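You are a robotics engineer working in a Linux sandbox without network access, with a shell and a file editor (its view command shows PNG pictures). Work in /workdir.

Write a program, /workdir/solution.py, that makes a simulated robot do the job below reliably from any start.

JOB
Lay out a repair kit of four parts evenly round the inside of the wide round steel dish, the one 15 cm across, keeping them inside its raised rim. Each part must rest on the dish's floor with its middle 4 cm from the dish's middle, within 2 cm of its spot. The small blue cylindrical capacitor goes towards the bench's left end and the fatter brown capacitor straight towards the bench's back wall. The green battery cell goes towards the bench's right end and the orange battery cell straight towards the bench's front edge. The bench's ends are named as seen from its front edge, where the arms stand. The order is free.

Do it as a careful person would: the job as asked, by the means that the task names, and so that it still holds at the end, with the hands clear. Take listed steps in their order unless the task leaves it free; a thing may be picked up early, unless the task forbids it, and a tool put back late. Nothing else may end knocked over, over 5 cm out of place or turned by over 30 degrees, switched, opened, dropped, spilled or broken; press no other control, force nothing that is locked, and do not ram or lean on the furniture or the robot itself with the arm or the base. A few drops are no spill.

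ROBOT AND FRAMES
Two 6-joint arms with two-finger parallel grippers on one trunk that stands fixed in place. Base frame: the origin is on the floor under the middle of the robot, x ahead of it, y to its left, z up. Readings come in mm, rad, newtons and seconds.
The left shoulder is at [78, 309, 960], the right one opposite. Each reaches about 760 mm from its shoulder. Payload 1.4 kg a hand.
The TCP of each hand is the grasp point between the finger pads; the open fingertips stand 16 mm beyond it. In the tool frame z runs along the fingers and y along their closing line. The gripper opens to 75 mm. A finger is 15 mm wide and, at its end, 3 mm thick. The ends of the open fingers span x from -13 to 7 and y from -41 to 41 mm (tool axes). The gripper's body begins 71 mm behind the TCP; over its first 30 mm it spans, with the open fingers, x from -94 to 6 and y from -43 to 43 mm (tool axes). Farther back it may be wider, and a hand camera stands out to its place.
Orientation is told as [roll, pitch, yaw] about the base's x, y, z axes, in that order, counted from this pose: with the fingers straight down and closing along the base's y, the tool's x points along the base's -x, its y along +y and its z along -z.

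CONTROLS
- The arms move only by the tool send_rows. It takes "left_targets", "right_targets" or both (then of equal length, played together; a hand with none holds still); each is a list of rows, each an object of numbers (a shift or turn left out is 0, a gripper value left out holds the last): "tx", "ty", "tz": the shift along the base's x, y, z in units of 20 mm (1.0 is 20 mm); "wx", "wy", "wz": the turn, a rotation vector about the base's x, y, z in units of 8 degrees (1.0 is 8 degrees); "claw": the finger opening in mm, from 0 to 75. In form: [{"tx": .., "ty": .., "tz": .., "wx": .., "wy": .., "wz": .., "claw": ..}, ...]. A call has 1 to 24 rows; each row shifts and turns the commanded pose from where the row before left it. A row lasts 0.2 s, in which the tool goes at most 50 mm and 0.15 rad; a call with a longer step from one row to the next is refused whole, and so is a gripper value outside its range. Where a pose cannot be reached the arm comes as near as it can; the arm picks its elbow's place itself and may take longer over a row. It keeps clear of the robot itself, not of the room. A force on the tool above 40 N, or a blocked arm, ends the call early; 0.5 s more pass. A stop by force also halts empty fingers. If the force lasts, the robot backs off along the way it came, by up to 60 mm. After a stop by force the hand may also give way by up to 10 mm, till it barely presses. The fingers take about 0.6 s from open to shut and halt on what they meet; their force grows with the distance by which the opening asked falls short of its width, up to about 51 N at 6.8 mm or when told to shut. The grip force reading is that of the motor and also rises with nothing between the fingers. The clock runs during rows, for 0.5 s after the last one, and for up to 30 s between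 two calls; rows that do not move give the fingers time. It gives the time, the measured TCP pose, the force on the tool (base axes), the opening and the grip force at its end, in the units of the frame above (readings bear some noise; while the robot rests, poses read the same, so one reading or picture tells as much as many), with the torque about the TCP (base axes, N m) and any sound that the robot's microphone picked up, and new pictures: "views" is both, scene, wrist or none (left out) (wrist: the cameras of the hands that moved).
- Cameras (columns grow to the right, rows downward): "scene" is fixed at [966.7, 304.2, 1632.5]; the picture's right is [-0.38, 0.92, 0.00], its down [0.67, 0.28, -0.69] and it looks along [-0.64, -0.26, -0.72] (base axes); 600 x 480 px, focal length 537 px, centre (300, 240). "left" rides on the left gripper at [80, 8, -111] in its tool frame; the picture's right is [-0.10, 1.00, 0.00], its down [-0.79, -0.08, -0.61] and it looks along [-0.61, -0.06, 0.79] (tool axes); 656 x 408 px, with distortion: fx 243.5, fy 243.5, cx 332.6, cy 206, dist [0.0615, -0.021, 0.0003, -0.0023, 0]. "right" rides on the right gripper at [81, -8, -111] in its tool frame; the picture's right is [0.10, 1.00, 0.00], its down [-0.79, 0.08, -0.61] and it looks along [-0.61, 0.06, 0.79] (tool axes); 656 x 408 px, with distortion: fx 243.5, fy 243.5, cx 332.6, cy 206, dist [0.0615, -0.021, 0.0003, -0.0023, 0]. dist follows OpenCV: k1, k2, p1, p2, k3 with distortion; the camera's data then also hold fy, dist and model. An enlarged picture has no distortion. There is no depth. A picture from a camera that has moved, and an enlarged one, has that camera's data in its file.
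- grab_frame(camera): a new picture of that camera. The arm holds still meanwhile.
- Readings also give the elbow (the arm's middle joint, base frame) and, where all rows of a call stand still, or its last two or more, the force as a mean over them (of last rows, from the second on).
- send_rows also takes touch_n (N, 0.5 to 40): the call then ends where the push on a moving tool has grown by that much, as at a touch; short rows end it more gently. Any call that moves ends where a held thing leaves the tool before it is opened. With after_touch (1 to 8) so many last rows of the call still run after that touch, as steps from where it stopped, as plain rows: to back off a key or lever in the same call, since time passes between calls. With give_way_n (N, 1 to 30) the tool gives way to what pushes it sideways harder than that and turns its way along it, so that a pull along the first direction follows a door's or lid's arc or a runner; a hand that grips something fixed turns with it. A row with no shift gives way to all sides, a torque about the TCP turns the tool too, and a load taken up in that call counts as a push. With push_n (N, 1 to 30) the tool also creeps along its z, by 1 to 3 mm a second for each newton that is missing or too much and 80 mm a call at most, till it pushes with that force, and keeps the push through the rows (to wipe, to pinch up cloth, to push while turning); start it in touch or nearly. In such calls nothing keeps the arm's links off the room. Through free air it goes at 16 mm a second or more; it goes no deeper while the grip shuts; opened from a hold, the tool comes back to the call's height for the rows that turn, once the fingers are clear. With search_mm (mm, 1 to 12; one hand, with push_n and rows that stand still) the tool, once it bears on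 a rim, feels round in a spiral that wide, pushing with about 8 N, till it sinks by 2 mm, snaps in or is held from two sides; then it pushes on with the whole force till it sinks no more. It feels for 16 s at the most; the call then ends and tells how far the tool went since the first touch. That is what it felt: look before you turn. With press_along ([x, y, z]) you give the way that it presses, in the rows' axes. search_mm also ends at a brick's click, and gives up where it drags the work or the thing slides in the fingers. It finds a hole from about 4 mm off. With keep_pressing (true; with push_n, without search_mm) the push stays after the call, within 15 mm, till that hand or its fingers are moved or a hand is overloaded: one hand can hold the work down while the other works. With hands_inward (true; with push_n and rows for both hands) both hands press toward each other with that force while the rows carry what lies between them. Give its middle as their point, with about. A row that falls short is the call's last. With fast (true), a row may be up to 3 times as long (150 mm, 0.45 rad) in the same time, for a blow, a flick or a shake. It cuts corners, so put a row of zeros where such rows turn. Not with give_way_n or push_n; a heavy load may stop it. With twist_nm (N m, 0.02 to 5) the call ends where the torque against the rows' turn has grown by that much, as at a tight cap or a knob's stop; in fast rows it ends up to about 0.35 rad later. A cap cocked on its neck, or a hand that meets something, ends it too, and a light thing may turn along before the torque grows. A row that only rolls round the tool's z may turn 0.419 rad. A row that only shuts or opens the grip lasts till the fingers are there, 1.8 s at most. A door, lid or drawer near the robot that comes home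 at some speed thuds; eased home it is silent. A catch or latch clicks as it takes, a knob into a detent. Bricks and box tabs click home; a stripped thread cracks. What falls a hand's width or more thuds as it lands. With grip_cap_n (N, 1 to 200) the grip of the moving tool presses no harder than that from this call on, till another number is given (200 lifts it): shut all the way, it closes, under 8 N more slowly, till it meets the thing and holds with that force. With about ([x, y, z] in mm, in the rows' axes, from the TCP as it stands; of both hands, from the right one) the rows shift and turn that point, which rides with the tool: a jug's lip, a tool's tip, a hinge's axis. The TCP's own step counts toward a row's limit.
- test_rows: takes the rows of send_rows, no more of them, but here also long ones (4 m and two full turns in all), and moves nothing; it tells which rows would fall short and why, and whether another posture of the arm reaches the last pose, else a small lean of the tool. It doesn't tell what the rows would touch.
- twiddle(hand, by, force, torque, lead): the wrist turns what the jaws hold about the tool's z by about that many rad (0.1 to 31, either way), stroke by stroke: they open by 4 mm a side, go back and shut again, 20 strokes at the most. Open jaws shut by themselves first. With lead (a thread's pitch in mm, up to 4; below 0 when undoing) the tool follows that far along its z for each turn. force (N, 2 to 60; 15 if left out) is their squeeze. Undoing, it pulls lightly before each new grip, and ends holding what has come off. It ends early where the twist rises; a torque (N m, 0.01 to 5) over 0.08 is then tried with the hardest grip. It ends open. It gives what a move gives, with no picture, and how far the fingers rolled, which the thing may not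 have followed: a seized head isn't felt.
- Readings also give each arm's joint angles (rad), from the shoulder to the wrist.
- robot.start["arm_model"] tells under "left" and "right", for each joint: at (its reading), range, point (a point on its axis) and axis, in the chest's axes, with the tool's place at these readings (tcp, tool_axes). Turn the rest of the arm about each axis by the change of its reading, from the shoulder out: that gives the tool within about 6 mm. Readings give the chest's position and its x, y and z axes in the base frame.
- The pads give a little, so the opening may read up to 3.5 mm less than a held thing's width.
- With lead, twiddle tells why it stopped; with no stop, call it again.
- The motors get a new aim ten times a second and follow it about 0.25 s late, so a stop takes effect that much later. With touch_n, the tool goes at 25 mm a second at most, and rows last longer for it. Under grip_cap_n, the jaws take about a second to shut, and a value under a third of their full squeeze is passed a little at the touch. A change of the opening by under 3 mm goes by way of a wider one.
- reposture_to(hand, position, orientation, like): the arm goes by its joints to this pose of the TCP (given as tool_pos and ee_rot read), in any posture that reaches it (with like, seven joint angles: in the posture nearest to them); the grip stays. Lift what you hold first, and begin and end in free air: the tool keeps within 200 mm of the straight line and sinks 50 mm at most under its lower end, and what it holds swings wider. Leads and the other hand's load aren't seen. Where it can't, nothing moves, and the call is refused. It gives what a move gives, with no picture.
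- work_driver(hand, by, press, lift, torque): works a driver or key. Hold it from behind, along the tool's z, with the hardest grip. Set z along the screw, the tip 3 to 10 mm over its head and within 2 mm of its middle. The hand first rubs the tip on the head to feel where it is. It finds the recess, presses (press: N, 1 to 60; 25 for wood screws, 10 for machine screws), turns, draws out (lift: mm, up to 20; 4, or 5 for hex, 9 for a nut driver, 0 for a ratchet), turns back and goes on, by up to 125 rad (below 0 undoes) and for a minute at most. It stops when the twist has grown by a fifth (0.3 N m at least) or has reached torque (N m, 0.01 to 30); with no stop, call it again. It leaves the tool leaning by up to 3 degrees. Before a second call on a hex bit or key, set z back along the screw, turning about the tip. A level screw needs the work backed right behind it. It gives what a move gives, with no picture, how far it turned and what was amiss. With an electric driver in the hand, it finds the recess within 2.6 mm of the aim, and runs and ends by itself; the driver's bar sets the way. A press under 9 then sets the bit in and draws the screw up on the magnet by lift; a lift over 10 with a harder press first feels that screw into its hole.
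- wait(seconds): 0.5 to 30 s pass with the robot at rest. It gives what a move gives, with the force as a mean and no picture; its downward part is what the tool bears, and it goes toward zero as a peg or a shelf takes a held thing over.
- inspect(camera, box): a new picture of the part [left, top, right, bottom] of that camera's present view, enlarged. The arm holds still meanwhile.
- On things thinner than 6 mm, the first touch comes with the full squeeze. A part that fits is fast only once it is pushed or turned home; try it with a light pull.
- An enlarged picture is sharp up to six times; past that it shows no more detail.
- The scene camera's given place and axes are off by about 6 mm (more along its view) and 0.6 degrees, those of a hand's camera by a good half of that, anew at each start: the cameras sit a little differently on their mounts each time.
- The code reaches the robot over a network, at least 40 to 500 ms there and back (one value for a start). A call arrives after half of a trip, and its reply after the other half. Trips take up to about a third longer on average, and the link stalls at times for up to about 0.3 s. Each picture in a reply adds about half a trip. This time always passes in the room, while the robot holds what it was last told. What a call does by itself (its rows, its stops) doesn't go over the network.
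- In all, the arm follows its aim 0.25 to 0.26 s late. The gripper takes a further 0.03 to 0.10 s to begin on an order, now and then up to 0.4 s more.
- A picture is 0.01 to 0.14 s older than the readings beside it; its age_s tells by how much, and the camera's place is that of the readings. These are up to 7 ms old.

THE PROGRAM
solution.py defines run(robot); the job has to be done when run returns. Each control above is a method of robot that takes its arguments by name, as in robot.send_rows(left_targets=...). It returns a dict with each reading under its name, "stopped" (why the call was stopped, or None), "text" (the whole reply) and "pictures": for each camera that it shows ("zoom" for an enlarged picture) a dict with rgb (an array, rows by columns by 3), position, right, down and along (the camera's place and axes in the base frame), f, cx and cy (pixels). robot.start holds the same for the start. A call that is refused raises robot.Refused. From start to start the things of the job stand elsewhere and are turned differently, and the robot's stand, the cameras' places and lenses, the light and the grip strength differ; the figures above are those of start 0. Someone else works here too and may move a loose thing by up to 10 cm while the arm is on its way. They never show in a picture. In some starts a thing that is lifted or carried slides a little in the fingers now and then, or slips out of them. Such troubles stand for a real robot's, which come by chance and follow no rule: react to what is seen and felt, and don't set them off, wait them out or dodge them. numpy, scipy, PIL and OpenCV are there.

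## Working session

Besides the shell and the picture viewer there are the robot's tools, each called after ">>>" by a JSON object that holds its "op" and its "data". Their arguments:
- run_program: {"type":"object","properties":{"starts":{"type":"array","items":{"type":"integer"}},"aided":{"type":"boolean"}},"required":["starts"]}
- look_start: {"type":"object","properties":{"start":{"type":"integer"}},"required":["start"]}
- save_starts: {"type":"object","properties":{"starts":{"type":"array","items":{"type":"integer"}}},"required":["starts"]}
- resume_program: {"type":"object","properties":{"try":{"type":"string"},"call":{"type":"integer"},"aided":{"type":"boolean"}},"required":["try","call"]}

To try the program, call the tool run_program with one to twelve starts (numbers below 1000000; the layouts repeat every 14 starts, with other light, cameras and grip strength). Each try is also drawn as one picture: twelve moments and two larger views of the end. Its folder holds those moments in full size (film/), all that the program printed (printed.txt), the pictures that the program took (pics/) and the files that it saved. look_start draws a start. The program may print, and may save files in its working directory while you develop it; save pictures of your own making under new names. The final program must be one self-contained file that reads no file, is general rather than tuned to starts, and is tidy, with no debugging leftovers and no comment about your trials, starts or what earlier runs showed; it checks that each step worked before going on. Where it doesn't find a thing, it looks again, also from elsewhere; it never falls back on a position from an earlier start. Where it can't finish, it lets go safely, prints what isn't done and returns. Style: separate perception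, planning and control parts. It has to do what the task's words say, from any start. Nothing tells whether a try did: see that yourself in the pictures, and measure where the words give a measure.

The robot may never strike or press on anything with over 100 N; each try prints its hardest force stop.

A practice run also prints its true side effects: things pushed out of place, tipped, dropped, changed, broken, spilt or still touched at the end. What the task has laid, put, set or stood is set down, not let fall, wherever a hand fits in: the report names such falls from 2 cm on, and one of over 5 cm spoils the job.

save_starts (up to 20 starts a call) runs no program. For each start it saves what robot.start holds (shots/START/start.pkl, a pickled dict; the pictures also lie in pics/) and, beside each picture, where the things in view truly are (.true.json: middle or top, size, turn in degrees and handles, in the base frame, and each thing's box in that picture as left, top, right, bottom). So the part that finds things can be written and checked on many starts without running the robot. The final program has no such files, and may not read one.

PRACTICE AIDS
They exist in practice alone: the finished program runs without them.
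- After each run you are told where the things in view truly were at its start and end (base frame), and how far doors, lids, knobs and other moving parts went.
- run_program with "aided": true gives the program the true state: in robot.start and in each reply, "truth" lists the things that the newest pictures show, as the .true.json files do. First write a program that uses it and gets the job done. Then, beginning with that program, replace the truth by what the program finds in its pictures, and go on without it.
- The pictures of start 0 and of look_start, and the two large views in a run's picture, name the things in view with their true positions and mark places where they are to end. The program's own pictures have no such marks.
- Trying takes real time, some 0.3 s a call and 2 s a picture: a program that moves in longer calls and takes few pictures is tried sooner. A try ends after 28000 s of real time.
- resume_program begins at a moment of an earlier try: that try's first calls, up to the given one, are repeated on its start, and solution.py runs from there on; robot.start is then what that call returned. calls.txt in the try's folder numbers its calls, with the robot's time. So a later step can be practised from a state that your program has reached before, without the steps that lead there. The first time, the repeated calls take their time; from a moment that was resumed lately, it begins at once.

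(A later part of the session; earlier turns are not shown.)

```bash
cd /workdir; cat src/d_part.py
```

```text
@dataclass
class Part:
    """Where a part lies."""
    kind: Kind
    centre: np.ndarray   # of the coloured cylinder
    axis: np.ndarray     # points to the tail
    error: float = 0.0   # how far the fitted outline misses the blob, in mm
    tail_sure: bool = False

    @property
    def middle(self):
        """Its middle: that of its length, or with thin leads nearer that of its body."""
        share = 0.35 if self.kind.leads else 0.5
        return self.centre + self.axis * self.kind.tail * share * self.tail_sure

    def spine(self, count=9):
        """Points along its axis from end to end, and its radius at each."""
        kind = self.kind
        along = np.linspace(-kind.sleeve / 2, kind.sleeve / 2 + kind.tail, count)
        radii = np.where(kind.leads & (along > kind.sleeve / 2 + 2), 4.0, kind.radius)
        return self.centre + np.outer(along, self.axis), radii

    def distance(self, points):
        """How far points are from it; where its tail isn't known, both ends count as half of one."""
        kind = self.kind
        relative = points - self.centre - self.axis * kind.tail / 2 * self.tail_sure
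        along = relative @ self.axis
        beyond = np.abs(along) - (kind.sleeve + kind.tail) / 2
        aside = np.sqrt(np.maximum(np.sum(relative ** 2, -1) - along ** 2, 0)) - kind.radius
        return np.hypot(np.maximum(beyond, 0), np.maximum(aside, 0)) + np.minimum(np.maximum(beyond, aside), 0)


SUPPORT_DIRECTIONS = heading(np.linspace(0, 2 * np.pi, 36, endpoint=False))[:, :2]


def colour_mask(view, kind):
    """The pixels of the part's hue, with the picture's colour cast taken out; pale ones count in glare."""
    smooth = cv2.GaussianBlur(view.rgb.astype(np.float32), (0, 0), 0.7)
    red, green, blue = np.moveaxis(np.log(smooth + 12.0), -1, 0)
    tinted = np.stack([red - (green + blue) / 2, 0.866 * (green - blue)], -1)
    chroma = tinted - np.median(tinted[::3, ::3].reshape(-1, 2), 0)
    hue = np.degrees(np.arctan2(chroma[..., 1], chroma[..., 0]))
    needed = np.interp(smooth.max(-1), [130, 220], [0.24, 0.11])
    strong = (np.linalg.norm(chroma, axis=-1) > needed) & (np.linalg.norm(tinted, axis=-1) > 0.11)
    return (strong & (hue > kind.hues[0]) & (hue < kind.hues[1])).astype(np.uint8)


def colour_blobs(view, kind, scale, allowed=True):
    """Pixel lists of the patches of the part's hue, joined across narrow print and across wide highlights."""
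    mask = colour_mask(view, kind) & allowed
    if scale > 2.5:
        mask = cv2.morphologyEx(mask, cv2.MORPH_OPEN, np.ones((2, 2), np.uint8))
    if scale > 2.5 and not kind.leads:
        # A sliver of the sleeve shows beyond the white band; it isn't part of the coloured cylinder.
        _, labels, stats, _ = cv2.connectedComponentsWithStats(mask)
        mask &= stats[labels, cv2.CC_STAT_AREA] > 8 * scale ** 2
    blobs = {}
    for share in (0.3, 0.65):
        gap = 2 * int(np.clip(share * kind.radius * scale, 1, 30)) + 1
        joined = cv2.morphologyEx(mask, cv2.MORPH_CLOSE, cv2.getStructuringElement(cv2.MORPH_ELLIPSE, (gap, gap)))
        _, labels, stats, _ = cv2.connectedComponentsWithStats(joined)
        for label, (*box, area) in enumerate(stats):
            if label and area >= 8:
                blobs[tuple(box)] = np.argwhere(labels == label)[:, ::-1].astype(float)
    return list(blobs.values())


def across_axis(view, centre, axis):
    """Unit vectors square to the axis: the one that faces the camera, and the one across the view."""
    sight = view.origin - centre
    facing = unit(sight - axis * (sight @ axis))
    return facing, np.cross(axis, facing)


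def sleeve_outline(view, kind, centre, axis):
    """Pixels on the two ends of the coloured cylinder; a white band hides the back of its end."""
    facing, across = across_axis(view, centre, axis)
    ends = []
    for side in (-1, 1):
        angles = np.linspace(-1, 1, 25) * (np.pi if side < 0 or kind.leads else np.pi / 2)
        ring = np.outer(np.cos(angles), facing) + np.outer(np.sin(angles), across)
        ends.append(centre + side * axis * kind.sleeve / 2 + kind.radius * ring)
    return view.project(np.vstack(ends))


def tail_evidence(view, kind, centre, axis):
    """How much the picture looks like leads or a white band beyond this end of the cylinder."""
    facing, across = across_axis(view, centre, axis)
    end = centre + axis * kind.sleeve / 2
    if kind.leads:
        spots = grid(np.linspace(7, 12, 6), np.linspace(-6, 6, 61))
        lines = sample(view.detail(), view.project(end + spots @ np.array([axis, across]))).reshape(6, -1)
        return 8 * np.median(lines.max(1))
    spots = grid(np.linspace(2, 5, 4), np.linspace(-0.8, 0.8, 7))
    band = end + np.outer(spots[:, 0], axis) + kind.radius * (
        np.outer(np.cos(spots[:, 1]), facing) + np.outer(np.sin(spots[:, 1]), across))
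    return 2 * np.log(np.median(sample(view.rgb.min(-1).astype(np.float32), view.project(band))) + 20)


def fit_outline(view, kind, blob, place, start, spread):
    """Fits the cylinder to a blob. place turns the free values into its centre and axis."""
    reach = (blob @ SUPPORT_DIRECTIONS.T).max(0) + 0.3
    scale = view.f / view.depth(place(start)[0])
    noise = 0.25 + 0.5 / scale

    def misses(values):
        return ((sleeve_outline(view, kind, *place(values)) @ SUPPORT_DIRECTIONS.T).max(0) - reach) / scale

    def residuals(values):
        outline = 0.5 * misses(values) / noise
        return np.r_[outline / (1 + outline ** 2 / 4) ** 0.25, (values - start) / spread]

    values = least_squares(residuals, start, x_scale=np.minimum(spread, 10.0), max_nfev=30).x
    return Part(kind, *place(values), error=float(np.sqrt(np.mean(misses(values) ** 2))))


def fit_lying_part(view, kind, blob, floor, floor_spread):
    """Fits a part lying level at about this floor height to a blob."""
    def place(values):
        return values[:3], heading(values[3])

    centre = view.on_plane(blob.mean(0), floor + kind.radius)
    flat = view.on_plane(blob, floor + kind.radius)[:, :2] - centre[:2]
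    long_way = np.linalg.eigh(flat.T @ flat)[1][:, 1]
    angle = np.arctan2(long_way[1], long_way[0])
    spread = np.array([60.0, 60.0, floor_spread, 3.0])
    best = min((fit_outline(view, kind, blob, place, np.r_[centre, angle + swing], spread)
                for swing in (0.0, -0.7, 0.7)), key=lambda part: part.error)
    flipped = replace(best, axis=-best.axis)
    if not kind.leads:
        start = np.r_[best.centre[:2], centre[2], np.arctan2(-best.axis[1], -best.axis[0])]
        flipped = fit_outline(view, kind, blob, place, start, spread)
    lead = np.subtract(*(tail_evidence(view, kind, part.centre, part.axis) for part in (best, flipped)))
    return replace(best if lead > 0 else flipped, tail_sure=bool(abs(lead) > 0.5))


def floor_under(view, pixel, kind, rim):
    """The height of what a part seen at this pixel lies on: the dish's floor or the bench."""
    in_dish = np.linalg.norm((view.on_plane(pixel, rim[2] - FLOOR_DEPTH + kind.radius) - rim)[:2]) < FLOOR_RADIUS
    return rim[2] - (FLOOR_DEPTH if in_dish else RIM_HEIGHT)


def sightings(view, kind, rim, near, radius):
    """Blobs within radius of a point that might be the part, as (place, blob), the likeliest first."""
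    edges = np.abs(view.detail()) > 0.06
    found = []
    for blob in colour_blobs(view, kind, view.f / max(view.depth(near), 80.0)):
        place = view.on_plane(blob.mean(0), floor_under(view, blob.mean(0), kind, rim) + kind.radius)
        distance = np.linalg.norm((place - near)[:2])
        if distance > radius or view.depth(place) < 40 or not on_bench(place):
            continue
        fill = len(blob) / (2 * kind.radius * kind.sleeve * (view.f / view.depth(place)) ** 2)
        if 0.06 < fill < 2.8:
            around = view.project(place + 32 * heading(np.linspace(0, 2 * np.pi, 80)))
            doubt = abs(np.log(fill / 0.9)) + 6 * edges[view.index(around)].mean() + distance / radius
            found.append((doubt, place, blob))
    return [entry[1:] for entry in sorted(found, key=lambda entry: entry[0])]


def on_bench(place):
    return WORK_X[0] < place[0] < WORK_X[1] and WORK_Y[0] < place[1] < WORK_Y[1]


def recognise_part(view, kind, rim, near, floor_spread):
    """The part as an enlarged picture shows it near a point, or None if nothing has its colour and shape."""
    fits = [fit_lying_part(view, kind, blob, place[2] - kind.radius, floor_spread)
            for place, blob in sightings(view, kind, rim, near, 40.0)[:4]]
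    return min((part for part in fits if part.error < 1.5), key=lambda part: part.error, default=None)


def recognise_held_part(view, tcp, axes, held):
    """The part between the fingers, in the tool frame, starting from where it is thought to sit; or None."""
    def place(values):
        return tcp + axes @ (held.centre + values[:3]), axes @ turn([0.0, values[3], 0.0]) @ held.axis

    centre, axis = place(np.zeros(4))
    scale = view.f / view.depth(centre)
    # The fingers' inner faces mirror the part, so only the strip between them counts.
    rays = view.rays(grid(np.arange(view.size[1]), np.arange(view.size[0]))[:, ::-1])
    normal, closing = np.cross(axis, axes[:, 1]), axes[:, 1]
    aside = (view.origin - tcp) @ closing + (rays @ closing) * ((centre - view.origin) @ normal) / (rays @ normal)
    between = (np.abs(aside) < held.kind.radius + 0.6).reshape(view.hidden.shape)
    fits = [fit_outline(view, held.kind, blob, place, np.zeros(4), np.array([8.0, 1.0, 5.0, 0.15]))
            for blob in colour_blobs(view, held.kind, scale, between)
            if len(blob) > 60 * scale ** 2 and np.linalg.norm(blob.mean(0) - view.project(centre)) < 22 * scale]
    best = min((part for part in fits if part.error < 1.5), key=lambda part: part.error, default=None)
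    return best and replace(held, centre=(best.centre - tcp) @ axes * [1, 0, 1], axis=best.axis @ axes,
                            error=best.error)


def find_camera_shift(view, tcp, axes, opening):
    """How far the hand's camera sits from its given place (tool frame), by the fingers' outline.

    Also returns the share of the outline at which the finger stands out from what lies behind.
    """
    heights = np.linspace(1.5, 36, 24)
    sides = finger_edges(opening, heights)[:, 0]
    ends = finger_edges(opening - 1.2, np.zeros(6))[:, 0]
    points = np.concatenate([sides, ends], 1)
    outward = np.zeros_like(points)
    outward[:, :len(heights), 1] = [[-0.5], [0.5]]
    outward[:, len(heights):, 2] = 1.0
    grey = np.log(cv2.GaussianBlur(view.rgb.mean(-1, dtype=np.float32), (0, 0), 1.0) + 10.0)

    def contrast(shifts, gap):
        outside, inside = (
            grey[view.index(view.project(tcp + ((points + way * gap * outward).reshape(-1, 3) - shifts[:, None]) @ axes.T))]
            for way in (1, -1))
        darker = np.tanh((outside - inside) / 0.25)
        return np.maximum(darker, -0.5 * darker)

    shift = np.zeros(3)
    for half, step, gap in ((10.0, 0.8, 1.5), (1.6, 0.2, 0.7)):
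        steps = np.arange(-half, half + 0.01, step)
        trials = shift + grid(steps, steps, steps)
        shift = trials[np.argmax(contrast(trials, gap).mean(1))]
    return shift, float(np.mean(contrast(shift[None], 1.0) > 0.3))
```

```bash
cd /workdir; cat src/e_plan.py
```

```text
# ---------------------------------------------------------------------------
# Planning
# ---------------------------------------------------------------------------

APPROACH = 24.0          # how far above a grasp its straight approach begins
CARRY_OVER_RIM = 14.0    # the gap between a carried part and the rim's height
RELEASE_PLAY = 8.0       # how much wider than a part the fingers open to let it go


class Reach:
    """How much room one arm has left at a pose, from its joints as robot.start tells them."""

    def __init__(self, start, side):
        model, chest = start["arm_model"][side], np.array(start["chest axes"])
        points = start["chest position"] + np.array(model["point"] + [model["tcp"]]) @ chest
        self.foot, shoulder, _, elbow, pitch, yaw, roll, tcp = points
        yaw_axis = np.array(model["axis"][5]) @ chest
        wrist = yaw + yaw_axis * ((roll - yaw) @ yaw_axis)
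        self.wrist = np.array(model["tool_axes"]) @ chest @ (wrist - tcp)
        plane = np.array([unit((wrist - self.foot) * [1, 1, 0]), UP])
        chain = (np.array([shoulder, elbow, pitch, wrist]) - self.foot) @ plane.T
        links = np.diff(chain, axis=0)
        self.shoulder, self.lengths = chain[0], np.linalg.norm(links, axis=1)
        self.zero = wrap(np.array(model["at"])[[1, 3, 4]] - np.diff(np.arctan2(*links.T), prepend=0.0))
        self.limits = np.array(model["range"])[[1, 3, 4, 6]]

    def margin(self, tcp, axes):
        """The mm left to the arm's full stretch, or the like to a joint's stop; below 0 it falls short."""
        wrist = tcp + axes @ self.wrist - self.foot
        outward = unit(wrist * [1, 1, 0])
        upper, fore, neck = self.lengths
        neck_angle = np.arctan2(np.sum(axes[..., 2] * outward, -1), axes[..., 2, 2]) % (2 * np.pi)
        out = np.sum(wrist * outward, -1) - neck * np.sin(neck_angle) - self.shoulder[0]
        up = wrist[..., 2] - neck * np.cos(neck_angle) - self.shoulder[1]
        span = np.hypot(out, up)
        bend = np.arccos(np.clip((span ** 2 - upper ** 2 - fore ** 2) / (2 * upper * fore), -1, 1))
        upper_angle = np.arctan2(out, up) - np.arctan2(fore * np.sin(bend), upper + fore * np.cos(bend))
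        inward = outward * np.cos(neck_angle)[..., None] - UP * np.sin(neck_angle)[..., None]
        roll = np.arctan2(np.sum(inward * axes[..., 1], -1), np.sum(inward * axes[..., 0], -1))
        joints = np.stack([upper_angle, bend, wrap(neck_angle - upper_angle - bend), roll], -1) + [*self.zero, 0.0]
        to_stop = np.minimum(joints - self.limits[:, 0], self.limits[:, 1] - joints).min(-1)
        return np.minimum(upper + fore - span, 200.0 * to_stop)

    def bearing(self, point):
        """The heading from a point to the arm's foot."""
        return np.arctan2(*(self.foot - point)[1::-1])


def hand_axes(bearing, roll, lean):
    """The hand with its camera's side at this bearing, leant towards that side and rolled about it."""
    bearing, roll, lean = (np.asarray(angle, float)[..., None] for angle in (bearing, roll, lean))
    return turn(bearing * UP) @ turn(roll * [1, 0, 0]) @ turn(lean * [0, 1, 0]) @ np.diag([1.0, -1.0, -1.0])


def hand_outline(opening):
    """Tool-frame points on the fingers, the gripper's body and the camera's housing."""
    edges = finger_edges(opening, np.r_[0:40:4, 40:80:9])
    fingers = np.concatenate([edges, edges.mean(1, keepdims=True)], 1).reshape(-1, 3)
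    return np.vstack([fingers, grid([6], [-55, -25, 25, 55], [-71]), grid([60, 100], [-25, 25], [-96])])


@dataclass
class Layout:
    """The middle of the dish's rim and the parts that were found."""
    rim: np.ndarray
    parts: dict

    def shifted(self, offset):
        return Layout(self.rim + offset, {kind: replace(part, centre=part.centre + offset)
                                          for kind, part in self.parts.items()})

    def in_dish(self, point):
        return np.linalg.norm((point - self.rim)[..., :2], axis=-1) < RIM_INNER_RADIUS - 4

    def miss(self, kind):
        """How far a part lies from its spot."""
        if kind not in self.parts:
            return np.inf
        return float(np.linalg.norm((self.parts[kind].middle - self.rim - SPOT_RADIUS * heading(kind.spot))[:2]))

    def dish_gap(self, points, inside):
        """The distance of points from the dish's wall, below 0 where they are in or beyond it."""
        out, up = np.linalg.norm((points - self.rim)[..., :2], axis=-1), points[..., 2] - self.rim[2]
        wall = np.interp(up, [-FLOOR_DEPTH, 0], [FLOOR_RADIUS, RIM_INNER_RADIUS])
        aside = np.where(inside & (out < RIM_RADIUS + 20), wall - out, out - RIM_RADIUS)
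        return np.hypot(np.maximum(aside, 0), np.maximum(up, 0)) + np.minimum(np.maximum(aside, up), 0)

    def part_gap(self, points, kind):
        """The distance of points from the parts other than this kind."""
        gap = np.full(points.shape[:-1], np.inf)
        for other in self.parts.values():
            if other.kind is not kind:
                gap = np.minimum(gap, other.distance(points))
        return gap

    def with_spots_taken(self):
        """The layout with the parts that aren't in the dish yet imagined on their spots."""
        coming = {kind: Part(kind, self.rim + SPOT_RADIUS * heading(kind.spot) - UP * (FLOOR_DEPTH - kind.radius),
                             heading(kind.spot + np.pi / 2))
                  for kind in KIT if kind not in self.parts or not self.in_dish(self.parts[kind].middle)}
        return Layout(self.rim, {**self.parts, **coming})


@dataclass
class Pose:
    """A hand's pose at a part that lies on the bench or the dish's floor."""
    tcp: np.ndarray
    axes: np.ndarray
    opening: float = 0.0
    held: Part = None       # the part in the tool frame
    cost: float = 0.0

    def above(self, height):
        """The TCP drawn back by this height in the fingers' plane."""
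        way = unit(UP - self.axes[:, 1] * self.axes[2, 1])
        return self.tcp + way * height / way[2]

    def turned_to(self, axes):
        """The pose with this orientation that leaves the part's centre where it is."""
        return replace(self, tcp=self.tcp + (self.axes - axes) @ self.held.centre, axes=axes)

    def aimed_at(self, part):
        """The same grasp for the part as it has now been seen."""
        old = self.axes @ self.held.axis
        new = part.axis * np.sign(part.axis @ old)
        axes = turn(UP * np.arctan2(np.cross(old, new)[2], old @ new)) @ self.axes
        return replace(self, tcp=part.centre - axes @ self.held.centre, axes=axes)


def shortage(value, least, enough):
    """A cost that grows from 0 where a margin is enough to 10 where it is least, and bars less than that."""
    return np.where(value < least, np.inf, 10 * (np.maximum(enough - value, 0) / (enough - least)) ** 2)


def pose_costs(hand, layout, kind, tcp, axes, opening, height, inside):
    """The cost of each pose for nearness to the arm's limits, up to this height over it, and to other things."""
    way = unit(UP - axes[..., 1] * axes[:, 2:, 1])
    margin = np.minimum(hand.margin(tcp, axes), hand.margin(tcp + way * height / way[:, 2:], axes))
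    costs = shortage(margin, 4.0, 36.0)
    fit = np.isfinite(costs)
    points = tcp[fit, None] + hand_outline(opening) @ np.swapaxes(axes[fit], 1, 2)
    gap = np.minimum(layout.dish_gap(points, inside), layout.part_gap(points, kind))
    costs[fit] += 2 * shortage(gap.min(1), -3.0, 7.0)
    return costs


def plan_grasp(hand, layout, part, side, lean):
    """The best way to grasp a part at this lean, with the camera over its tail (side 1) or its head (-1)."""
    radius, along = part.kind.radius, side * part.axis
    forward, down = np.array([np.cos(lean), 0, -np.sin(lean)]), np.array([np.sin(lean), 0, np.cos(lean)])
    rolls = np.radians(np.arange(-18, 19, 3))
    axes = hand_axes(np.arctan2(along[1], along[0]), rolls, lean)
    options = []
    for play, penalty in ((15.0, 0.0), (11.0, 0.4), (7.0, 2.0)):
        opening = 2 * radius + play
        # With the lower fingertip on the floor, this much of the fingers reaches past the part's axis.
        depth = (radius - (opening / 2 + 2) * np.abs(np.sin(rolls))) / np.cos(rolls)
        grip = TIP - np.outer(depth, down) - 4.0 * forward
        centre = grip - side * forward * (0.0 if part.kind.leads else part.kind.tail / 2)
        tcp = part.centre - np.einsum("nij,nj->ni", axes, centre)
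        costs = pose_costs(hand, layout, part.kind, tcp, axes, opening, APPROACH, layout.in_dish(part.middle))
        costs += penalty + shortage(depth, 1.5, 7.0)
        best = np.argmin(costs)
        options.append(Pose(tcp[best], axes[best], opening,
                            replace(part, centre=centre[best], axis=side * forward), costs[best]))
    return min(options, key=lambda pose: pose.cost)


def laying_poses(held, middles, bearings, rolls):
    """TCPs and orientations that bring the held part level onto these middles, or a fingertip to its floor."""
    forward = held.axis * np.sign(held.axis[0])
    axes = hand_axes(bearings, rolls, np.arctan2(-forward[2], forward[0]))
    tcp = middles - axes @ held.middle
    tips = tcp[:, 2:] + axes[:, 2] @ finger_edges(2 * held.kind.radius, [0.0]).reshape(-1, 3).T
    return tcp + np.outer(np.maximum(middles[..., 2] - held.kind.radius - tips.min(1), 0), UP), axes


def plan_placing(hand, layout, held, now=None):
    """The best way to lay the held part on its spot, if possible near the hand's orientation now."""
    kind = held.kind
    radii, skews, rolls = grid([SPOT_RADIUS, SPOT_RADIUS - 4, SPOT_RADIUS - 8],
                               np.radians(np.arange(0, 360, 10)), np.radians(np.arange(-24, 25, 4))).T
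    middles = layout.rim + np.outer(radii, heading(kind.spot)) - UP * (FLOOR_DEPTH - kind.radius)
    tcp, axes = laying_poses(held, middles, kind.spot + np.pi / 2 + skews, rolls)
    opening = 2 * kind.radius + RELEASE_PLAY
    costs = pose_costs(hand, layout, kind, tcp, axes, opening, FLOOR_DEPTH + CARRY_OVER_RIM, True)
    spine, thickness = held.spine()
    spine = tcp[:, None] + spine @ np.swapaxes(axes, 1, 2)
    gap = np.minimum(layout.dish_gap(spine, True), layout.with_spots_taken().part_gap(spine, kind)) - thickness
    costs += shortage(gap.min(1), -6.0, 4.0) + (np.sin(skews) / 0.6) ** 2
    costs += (rolls / np.radians(10)) ** 2 + ((SPOT_RADIUS - radii) / 4) ** 2
    if now is not None:
        costs += (Rotation.from_matrix(axes @ now.T).magnitude() / 0.4) ** 2
    best = np.argmin(costs)
    return Pose(tcp[best], axes[best], opening, held, costs[best])


@dataclass
class Transfer:
    """How one hand is to take a part and lay it on its spot."""
    side: int
    lean: float
    grasp: Pose
    placing: Pose
    cost: float


def plan_transfer(hand, layout, part):
    """The cheapest transfer of a part by this hand, or None."""
    options = []
    for side, degrees in grid([1, -1], [14, 20, 26, 32, 37]):
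        lean = np.radians(degrees)
        grasp = plan_grasp(hand, layout, part, side, lean)
        if np.isfinite(grasp.cost):
            placing = plan_placing(hand, layout, grasp.held)
            options.append(Transfer(side, lean, grasp, placing, grasp.cost + placing.cost + ((degrees - 23) / 9) ** 2))
    return min((option for option in options if np.isfinite(option.cost)), key=lambda option: option.cost, default=None)
```

```bash
cd /workdir; cat src/f_control.py src/g_job.py; cat dev/hook.py dev/build.sh
```

```text
# ---------------------------------------------------------------------------
# Control
# ---------------------------------------------------------------------------

ROW_SHIFT, ROW_TURN, ROWS_PER_CALL = 20.0, np.radians(8), 24
GRIP_FORCE = 25.0
HOVER = 65.0             # how far above a part the hand takes its first look
LOOK_OPENING = 60.0


class Trouble(Exception):
    """A step didn't work out."""


def eased(count):
    """The shares of a way at the end of each of so many rows, with a gentle start and stop."""
    return (1 - np.cos(np.linspace(0, np.pi, count + 1)[1:])) / 2


class Eye:
    """A camera, and what can be found with it."""

    floor_spread, tilt_spread = 3.0, 0.0

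    def __init__(self, robot, name):
        self.robot, self.name = robot, name
        self.frame = View(robot.start["pictures"][name])

    def view(self, picture):
        return View(picture)

    def look(self):
        return self.view(self.robot.grab_frame(camera=self.name)["pictures"][self.name])

    def zoom(self, point, width):
        """An enlarged picture about this many mm wide round a point."""
        frame = self.frame
        half = frame.size / 2 * np.clip(width * frame.f / max(frame.depth(point), 1.0) / frame.size[0], 0.1, 0.9)
        middle = np.clip(frame.project(point), half, frame.size - half)
        box = np.r_[middle - half, middle + half].astype(int).tolist()
        return self.view(self.robot.inspect(camera=self.name, box=box)["pictures"]["zoom"])

    def check_part(self, kind, rim, place):
        """The part if a close look shows it at about this place, or None."""
        return recognise_part(self.zoom(place, 120.0), kind, rim, place, self.floor_spread)

    def find_part(self, view, kind, rim, near, radius):
        """Looks closely at the likeliest sightings of a part in a wide picture until one is it."""
        tried = []
        for place, _ in sightings(view, kind, rim, near, radius):
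            if len(tried) < 5 and all(np.linalg.norm(place - other) > 20 for other in tried):
                tried.append(place)
                part = self.check_part(kind, rim, place)
                if part:
                    return part
        return None


class Hand(Eye):
    """One arm with its gripper and camera. Its places are in the terms of its own readings."""

    floor_spread, tilt_spread = 10.0, np.radians(8.1)

    def __init__(self, robot, side):
        super().__init__(robot, side)
        self.reach = Reach(robot.start, side)
        self.tilt = np.zeros(3)            # turns the orientation that is read into the true one
        self.camera_shift = np.zeros(3)    # from the camera's given place to its true one, tool frame
        self.offset = np.zeros(3)          # from the scene camera's places to this arm's
        self.calibrated = False
        self.held = None
        self.mount = None
        self.read(robot.start)
        self.aim, self.aim_axes = self.tcp, self.read_axes    # the commanded pose, which the soft joints trail

    def read(self, reply):
        self.tcp = np.array(reply[f"{self.name}_tool_pos"], float)
        self.read_axes = Rotation.from_euler("xyz", reply[f"{self.name}_ee_rot"]).as_matrix() @ FINGERS_DOWN
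        self.opening = reply[f"{self.name}_opening"]
        if self.mount is None:
            self.mount = np.vstack([self.frame.origin - self.tcp, self.frame.axes]) @ self.read_axes
        camera = self.mount @ self.axes.T
        self.frame.origin, self.frame.axes = self.tcp + camera[0], camera[1:]

    @property
    def axes(self):
        return turn(self.tilt) @ self.read_axes

    def margin(self, tcp, axes):
        return self.reach.margin(tcp, turn(-self.tilt) @ axes)

    def view(self, picture):
        """The picture with what is known of the camera's errors put right, and the gripper masked."""
        view = View(picture)
        view.origin, view.pivot = view.origin + self.read_axes @ self.camera_shift, self.tcp
        view = view.turned(self.tilt)
        for outer, inner in zip(finger_edges(self.opening, [0, 78]), finger_edges(self.opening, [0, 78])):
            inner[..., 1] = np.sign(inner[..., 1]) * self.opening / 2
            view.hide(self.tcp + np.vstack([outer, inner]).reshape(-1, 3) @ self.axes.T)
        view.hide(self.tcp + grid([-94, 10], [-65, 65], [-100, -62]) @ self.axes.T)
        return view

    def send(self, path, opening=None, still=0, **options):
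        """Leads the aim through poses, each a row's time after the last or as soon as a row's limits allow."""
        rows = []
        for aim, axes in path:
            shift, swing = aim - self.aim, turn_between(self.aim_axes, axes)
            count = int(max(np.linalg.norm(shift) / 45, np.linalg.norm(swing) / 0.145)) + 1
            values = np.r_[shift / ROW_SHIFT, swing / ROW_TURN] / count
            rows += [dict(zip(("tx", "ty", "tz", "wx", "wy", "wz"), values.tolist())) for _ in range(count)]
            self.aim, self.aim_axes = aim, axes
        rows += [{"tx": 0.0} for _ in range(still)]
        if opening is not None:
            rows[0]["claw"] = float(opening)
        for first in range(0, len(rows), ROWS_PER_CALL):
            reply = self.robot.send_rows(**{f"{self.name}_targets": rows[first:first + ROWS_PER_CALL]}, **options)
            self.read(reply)
            lost = self.held and self.opening < 2 * self.held.kind.radius - 6
            if reply["stopped"] or lost and first + ROWS_PER_CALL < len(rows):
                self.aim, self.aim_axes = self.tcp, self.read_axes
            if lost:
                name, self.held = self.held.kind.name, None
                raise Trouble(f"the {name} left the fingers")
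            if reply["stopped"]:
                raise Trouble(f"the {self.name} arm was stopped: {reply['stopped']}")

    def within_reach(self, tcp, axes):
        """The nearest place towards the arm's foot at which the hand can have this orientation."""
        places = tcp + np.outer(np.arange(0, 200, 4), heading(self.reach.bearing(tcp)))
        margins = self.margin(places, np.repeat(axes[None], len(places), 0))
        return places[np.argmax(np.minimum(margins, 4.0))]

    def travel(self, tcp, axes, opening=None, pace=35.0):
        """Goes smoothly through free air, turning the way round that the wrist allows."""
        sag = np.clip(self.aim[2] - self.tcp[2], 0.0, 20.0)
        ends, poses = np.array([self.aim, tcp + UP * sag]), np.array([turn(self.tilt) @ self.aim_axes, axes])
        bearings = np.arctan2(poses[:, 1, 1], poses[:, 0, 1]) + np.pi / 2
        twists = wrap(bearings - [self.reach.bearing(end) for end in ends])
        first, last = turn(-np.outer(bearings, UP)) @ poses
        swing = turn_between(first, last)
        angle = abs(twists[1] - twists[0]) + np.linalg.norm(swing)
        count = int(1.4 * max(np.linalg.norm(ends[1] - ends[0]) / pace, angle / 0.14)) + 2
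        path = []
        for share in eased(count):
            place = ends[0] + share * (ends[1] - ends[0])
            bearing = self.reach.bearing(place) + twists[0] + share * (twists[1] - twists[0])
            pose = turn(bearing * UP) @ turn(share * swing) @ first
            path.append((self.within_reach(place, pose), turn(-self.tilt) @ pose))
        self.send(path, opening)

    def nudge(self, shift, swing=np.zeros(3), pace=8.0):
        """Moves the aim a short way, slowly enough for the arm not to overshoot."""
        count = int(max(np.linalg.norm(shift) / pace, np.linalg.norm(swing) / 0.04)) + 2
        self.send([(self.aim + share * shift, turn(share * swing) @ self.aim_axes) for share in eased(count)])

    def rise(self, height):
        """Draws the hand back in its fingers' plane until it has risen to this height."""
        for _ in range(4):
            if self.tcp[2] > height - 3:
                return
            place = Pose(self.aim, self.axes).above(height + 6 - self.tcp[2])
            self.nudge(self.within_reach(place, self.axes) - self.aim, pace=12.0)

    def off_line(self, pose):
        """The hand's height over a pose, and the level way from it to the pose's approach."""
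        height = self.tcp[2] - pose.tcp[2]
        return height, pose.above(height) - self.tcp

    def lower(self, pose, height):
        """Turns to a pose and sinks along its approach to about this height over it."""
        now, aside = self.off_line(pose)
        self.nudge(aside + pose.above(min(height, now)) - pose.above(now), turn_between(self.axes, pose.axes))

    def touch_down(self, pose):
        """Sinks in small steps until the hand stops following; returns how far above the pose that is."""
        pressed = 0.0
        for _ in range(24):
            height, aside = self.off_line(pose)
            if pressed >= (5.0 if height < 7 else 14.0) or height < -14:
                break
            step = np.clip(height - 7, 3.0, 8.0)
            steer = 0.5 * aside if height > 8 and np.linalg.norm(aside) > 3 else 0.0
            self.nudge(pose.above(-step) - pose.tcp + steer)
            sunk = max(height - self.off_line(pose)[0], 0.0)
            pressed = pressed + step - sunk if sunk < 0.4 * step else 0.0
        self.nudge(pose.above(pressed) - pose.tcp)
        return self.off_line(pose)[0]

    def grip(self, held):
        """Shuts the fingers on a part and checks that they stopped at its width."""
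        self.send([], 0.0, still=4, grip_cap_n=GRIP_FORCE)
        if not -5.0 < self.opening - 2 * held.kind.radius < 2.0:
            raise Trouble(f"the fingers shut to {self.opening:.0f} mm, which isn't the {held.kind.name}'s width")
        self.held = held

    def release(self):
        """Opens just wide enough to free the part, a little at a time."""
        width, self.held = 2 * self.held.kind.radius, None
        for play in (RELEASE_PLAY / 3, RELEASE_PLAY):
            self.send([], width + play, still=2)

    def check_hold(self):
        """Looks how the part now sits between the fingers."""
        view = self.zoom(self.tcp + self.axes @ self.held.middle, 110.0)
        self.held = recognise_held_part(view, self.tcp, self.axes, self.held) or self.held

    def calibrate_camera(self):
        """Finds the camera's true place by the open fingers; tells whether they stood out clearly."""
        view = self.zoom(self.tcp + self.axes @ (TIP - 8 * UP), 110.0)
        shift, support = find_camera_shift(view, self.tcp, self.axes, self.opening)
        if support > 0.7:
            self.camera_shift = self.camera_shift + shift
        return support > 0.7

    def find_dish(self, guess, spread):
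        """The middle of the dish's rim, or None. The dish stands level, which also gives the hand's true tilt."""
        view = self.look()
        if self.held:
            spine = self.tcp + self.held.spine(2)[0] @ self.axes.T
            view.hide((spine[:, None] + grid([-8, 8], [-8, 8], [-8, 8])).reshape(-1, 3))
        fit = find_dish(view, guess, spread, self.tilt_spread)
        if fit is None or fit.support < 0.66:
            fit = find_dish(view, guess, (130.0, 130.0, spread[2]), self.tilt_spread / 2)
        if fit is None or fit.support < 0.66:
            return None
        self.tilt = Rotation.from_matrix(turn(fit.tilt) @ turn(self.tilt)).as_rotvec()
        return fit.rim

    def park(self, far=False):
        """Takes the hand up and to its own side, out of the scene camera's way."""
        outward = np.sign(self.reach.foot[1]) * (np.radians(85) if far else np.radians(40))
        place = self.reach.foot * [1, 1, 0] + 215 * heading(outward) + UP * (BENCH_Z + 165)
        if np.linalg.norm(place - self.tcp) > 25:
            self.travel(place, hand_axes(outward + np.pi, 0.0, np.radians(10)))


class Job:
    """Survey, choose a part, move it, and survey again until all four lie on their spots."""

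    ROUNDS, GOOD_ENOUGH = 12, 13.0

    def __init__(self, robot):
        self.scene = Eye(robot, "scene")
        self.hands = [Hand(robot, "left"), Hand(robot, "right")]
        self.layout = None

    def run(self):
        for _ in range(self.ROUNDS):
            self.survey()
            waiting = [kind for kind in KIT if self.layout.miss(kind) > self.GOOD_ENOUGH]
            if not waiting:
                print("All four parts lie on their spots.")
                return
            hand, part = self.choose(waiting)
            try:
                self.transfer(hand, part.kind)
            except Trouble as trouble:
                print("Trying again:", trouble)
                if hand.held:
                    raise
                hand.rise(self.layout.rim[2] + hand.offset[2] + 40)

    def survey(self):
        for hand in self.hands:
            hand.park()
        view = self.scene.look()
        fit = self.layout and find_dish(view, self.layout.rim, (20.0, 20.0, 10.0), 0.0)
        if not fit or fit.support < 0.7:
            middle = np.array([np.mean(WORK_X), np.mean(WORK_Y), BENCH_Z + RIM_HEIGHT])
            fit = find_dish(view, middle, (np.ptp(WORK_X) / 2, np.ptp(WORK_Y) / 2, BENCH_Z_SPREAD), 0.0)
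        close = self.scene.zoom(fit.rim, 230.0)
        rim = find_dish(close, fit.rim, (12.0, 12.0, 20.0), 0.0).rim
        parts = {}
        for kind in KIT:
            part = self.scene.find_part(view, kind, rim, rim, 900.0)
            if part:
                parts[kind] = part
        self.layout = Layout(rim, parts)

    def choose(self, waiting):
        options = []
        for hand in self.hands:
            layout = self.layout.shifted(hand.offset)
            for kind in waiting:
                plan = kind in layout.parts and plan_transfer(hand, layout, layout.parts[kind])
                if plan:
                    options.append((plan.cost, hand, layout.parts[kind]))
        return min(options, key=lambda option: option[0])[1:]

    def calibrate(self, hand):
        """Measures a hand's tilt and offset on the dish, and its camera's place on its fingers."""
        rim, camera_known = self.layout.rim, False
        for swing, height in ((0.0, 85.0), (0.5, 100.0), (-0.5, 100.0)):
            hand.travel(rim + UP * height, hand_axes(hand.reach.bearing(rim) + swing, 0.0, np.radians(22)), LOOK_OPENING)
            camera_known = camera_known or hand.calibrate_camera()
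            seen = hand.find_dish(rim, (30.0, 30.0, 30.0))
            if seen is not None:
                moved = np.linalg.norm((seen - rim)[:2]) > 35
                hand.offset = (seen - rim) * (UP if moved else 1)
                self.layout.rim = seen - hand.offset
                hand.calibrated = True
                if camera_known:
                    return
        if not hand.calibrated:
            raise Trouble(f"the {hand.name} hand's camera doesn't find the dish")

    def transfer(self, hand, kind):
        if not hand.calibrated:
            self.calibrate(hand)
        layout = self.layout.shifted(hand.offset)
        grasp = self.approach(hand, layout, kind)
        self.pick(hand, layout, grasp)
        self.place(hand, layout)

    def approach(self, hand, layout, kind):
        """Hovers over the part until the hand's camera shows it where the plan has it."""
        for _ in range(4):
            part = layout.parts[kind]
            plan = plan_transfer(hand, layout, part)
            if not plan:
                raise Trouble(f"the {hand.name} hand has no way to take the {kind.name}")
            hand.travel(plan.grasp.above(HOVER), plan.grasp.axes, plan.grasp.opening)
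            seen = hand.find_part(hand.look(), kind, layout.rim, part.centre, 160.0)
            if not seen:
                raise Trouble(f"the {hand.name} hand's camera doesn't find the {kind.name}")
            layout.parts[kind] = seen
            side = plan.side * np.sign(seen.axis @ part.axis)
            if np.linalg.norm((seen.centre - part.centre)[:2]) < 25 and abs(seen.axis @ part.axis) > 0.95:
                grasp = plan_grasp(hand, layout, seen, side, plan.lean)
                if grasp.cost < plan.grasp.cost + 6:
                    return grasp
        raise Trouble(f"the {kind.name} isn't twice in the same place")

    def pick(self, hand, layout, grasp):
        kind = grasp.held.kind
        for _ in range(5):
            hand.lower(grasp, APPROACH)
            seen = hand.check_part(kind, layout.rim, grasp.tcp + grasp.axes @ grasp.held.centre)
            if not seen:
                raise Trouble(f"the {kind.name} isn't under the fingers any more")
            grasp = grasp.aimed_at(seen)
            aside = hand.off_line(grasp.turned_to(hand.axes))[1]
            if (abs(aside @ hand.axes[:, 1]) < 0.22 * (grasp.opening - 2 * kind.radius) and np.linalg.norm(aside) < 5
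                    and np.linalg.norm(turn_between(hand.axes, grasp.axes)) < 0.06):
                break
        else:
            raise Trouble(f"the hand doesn't come to rest over the {kind.name}")
        grasp = grasp.turned_to(hand.axes)
        height = hand.touch_down(grasp)
        if height > 8:
            raise Trouble(f"the fingers met something {height:.0f} mm above the grasp")
        hand.grip(grasp.held)
        hand.rise(hand.tcp[2] + 15)
        hand.check_hold()

    def place(self, hand, layout):
        kind, carry = hand.held.kind, FLOOR_DEPTH + CARRY_OVER_RIM
        placing = plan_placing(hand, layout, hand.held)
        hand.rise(placing.above(carry)[2])
        for _ in range(5):
            if not np.isfinite(placing.cost):
                raise Trouble(f"the {hand.name} hand has no way to lay the {kind.name} down")
            hand.travel(placing.above(carry), placing.axes, pace=25.0)
            rim = hand.find_dish(layout.rim, (20.0, 20.0, 16.0))
            if rim is None:
                raise Trouble(f"the {hand.name} hand's camera doesn't find the dish")
            layout = layout.shifted(rim - layout.rim)
            hand.check_hold()
            placing = plan_placing(hand, layout, hand.held, hand.axes)
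            aside = np.linalg.norm(placing.above(hand.tcp[2] - placing.tcp[2]) - hand.tcp)
            if np.isfinite(placing.cost) and aside < 12 and np.linalg.norm(turn_between(hand.axes, placing.axes)) < 0.1:
                break
        hand.lower(placing, APPROACH)
        placing = placing.turned_to(hand.axes)
        height = hand.touch_down(placing)
        if height > 10:
            raise Trouble(f"the {kind.name} met something {height:.0f} mm above the dish's floor")
        hand.release()
        hand.rise(hand.tcp[2] + carry + 10)


def run(robot):
    Job(robot).run()


# ---- development hooks ----
import pickle as _pickle, traceback as _tb, time as _time
np.set_printoptions(suppress=True, linewidth=220, precision=1)
_LOG, _OUT, _T = [], [], [0.0]
def _note(*a): _OUT.append('%d t%.0f ' % (len(_LOG), _T[0]) + ' '.join(str(x) for x in a))
def _pack(r):
    r = dict(r); r['pictures'] = {k: {**p, 'rgb': cv2.imencode('.png', np.ascontiguousarray(p['rgb']))[1]} for k, p in (r.get('pictures') or {}).items()}
    return r
class _Rec:
    def __init__(s, robot):
        s._r = robot; s.start = robot.start; s.Refused = robot.Refused
    def __getattr__(s, name):
        def call(**kw):
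            r = getattr(s._r, name)(**kw); _LOG.append((name, kw, _pack(r))); _T[0] = r.get('time_s', _T[0])
            if r.get('stopped'): _note('STOPPED', r['stopped'])
            for line in r['text'].splitlines():
                if 'sound' in line or 'heard' in line or 'short' in line: _note('TEXT', line[:200])
            return r
        return call
def _fmt(x):
    if isinstance(x, Part): return '<%s %s ax%s e%.2f %d>' % (x.kind.name[:3], x.centre, np.round(x.axis, 2).tolist(), x.error, x.tail_sure)
    if isinstance(x, DishFit): return '<dish %s tilt%s s%.2f>' % (x.rim, np.degrees(x.tilt), x.support)
    if isinstance(x, Pose): return '<pose %s %s o%.0f c%.1f>' % (x.tcp, _ang(x.axes), x.opening, x.cost)
    if isinstance(x, (float, np.floating)): return '%.2f' % x
    if isinstance(x, tuple): return ' '.join(map(_fmt, x))
    return str(x)
def _ang(R):
    z, x, y = Rotation.from_matrix(R @ np.diag([1., -1, -1])).as_euler('ZXY', degrees=True); return np.array([z, x, y]).round()
def _trace(owner, name, extra=None):
    f = owner[name] if isinstance(owner, dict) else getattr(owner, name)
    def g(*a, **k):
        r = f(*a, **k); _note(name, _fmt(r) if r is not None else '', extra(*a) if extra else ''); return r
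    if isinstance(owner, dict): owner[name] = g
    else: setattr(owner, name, g)
_hs = lambda h, *a: '| %s %s %s o%.1f' % (h.name, h.tcp, _ang(h.axes), h.opening)
for _n in ('find_dish', 'recognise_part', 'recognise_held_part', 'find_camera_shift'): _trace(globals(), _n)
for _n in ('travel', 'rise', 'lower', 'touch_down', 'grip', 'release'): _trace(Hand, _n, _hs)
_trace(Job, 'approach')
_trace(Job, 'survey', lambda j: j.layout and ' '.join('%s %.0f' % (k.name[:3], j.layout.miss(k)) for k in KIT))
_run = run
def run(robot):
    t0 = _time.process_time()
    try: _run(_Rec(robot))
    except Exception: _note(_tb.format_exc()); print(_tb.format_exc()[-400:])
    print('calls', len(_LOG), 'time', _T[0], 'cpu %.0f' % (_time.process_time() - t0))
    open('notes.txt', 'w').write('\n'.join(_OUT) + '\n')
    _pickle.dump((_pack(robot.start), _LOG), open('log.pkl', 'wb'))
#!/bin/bash
cd /workdir
if [ "$1" = final ]; then cat src/*.py > solution.py; else cat src/*.py dev/hook.py > solution.py; fi
python -c "import ast;ast.parse(open('solution.py').read())" && wc -l solution.py
```

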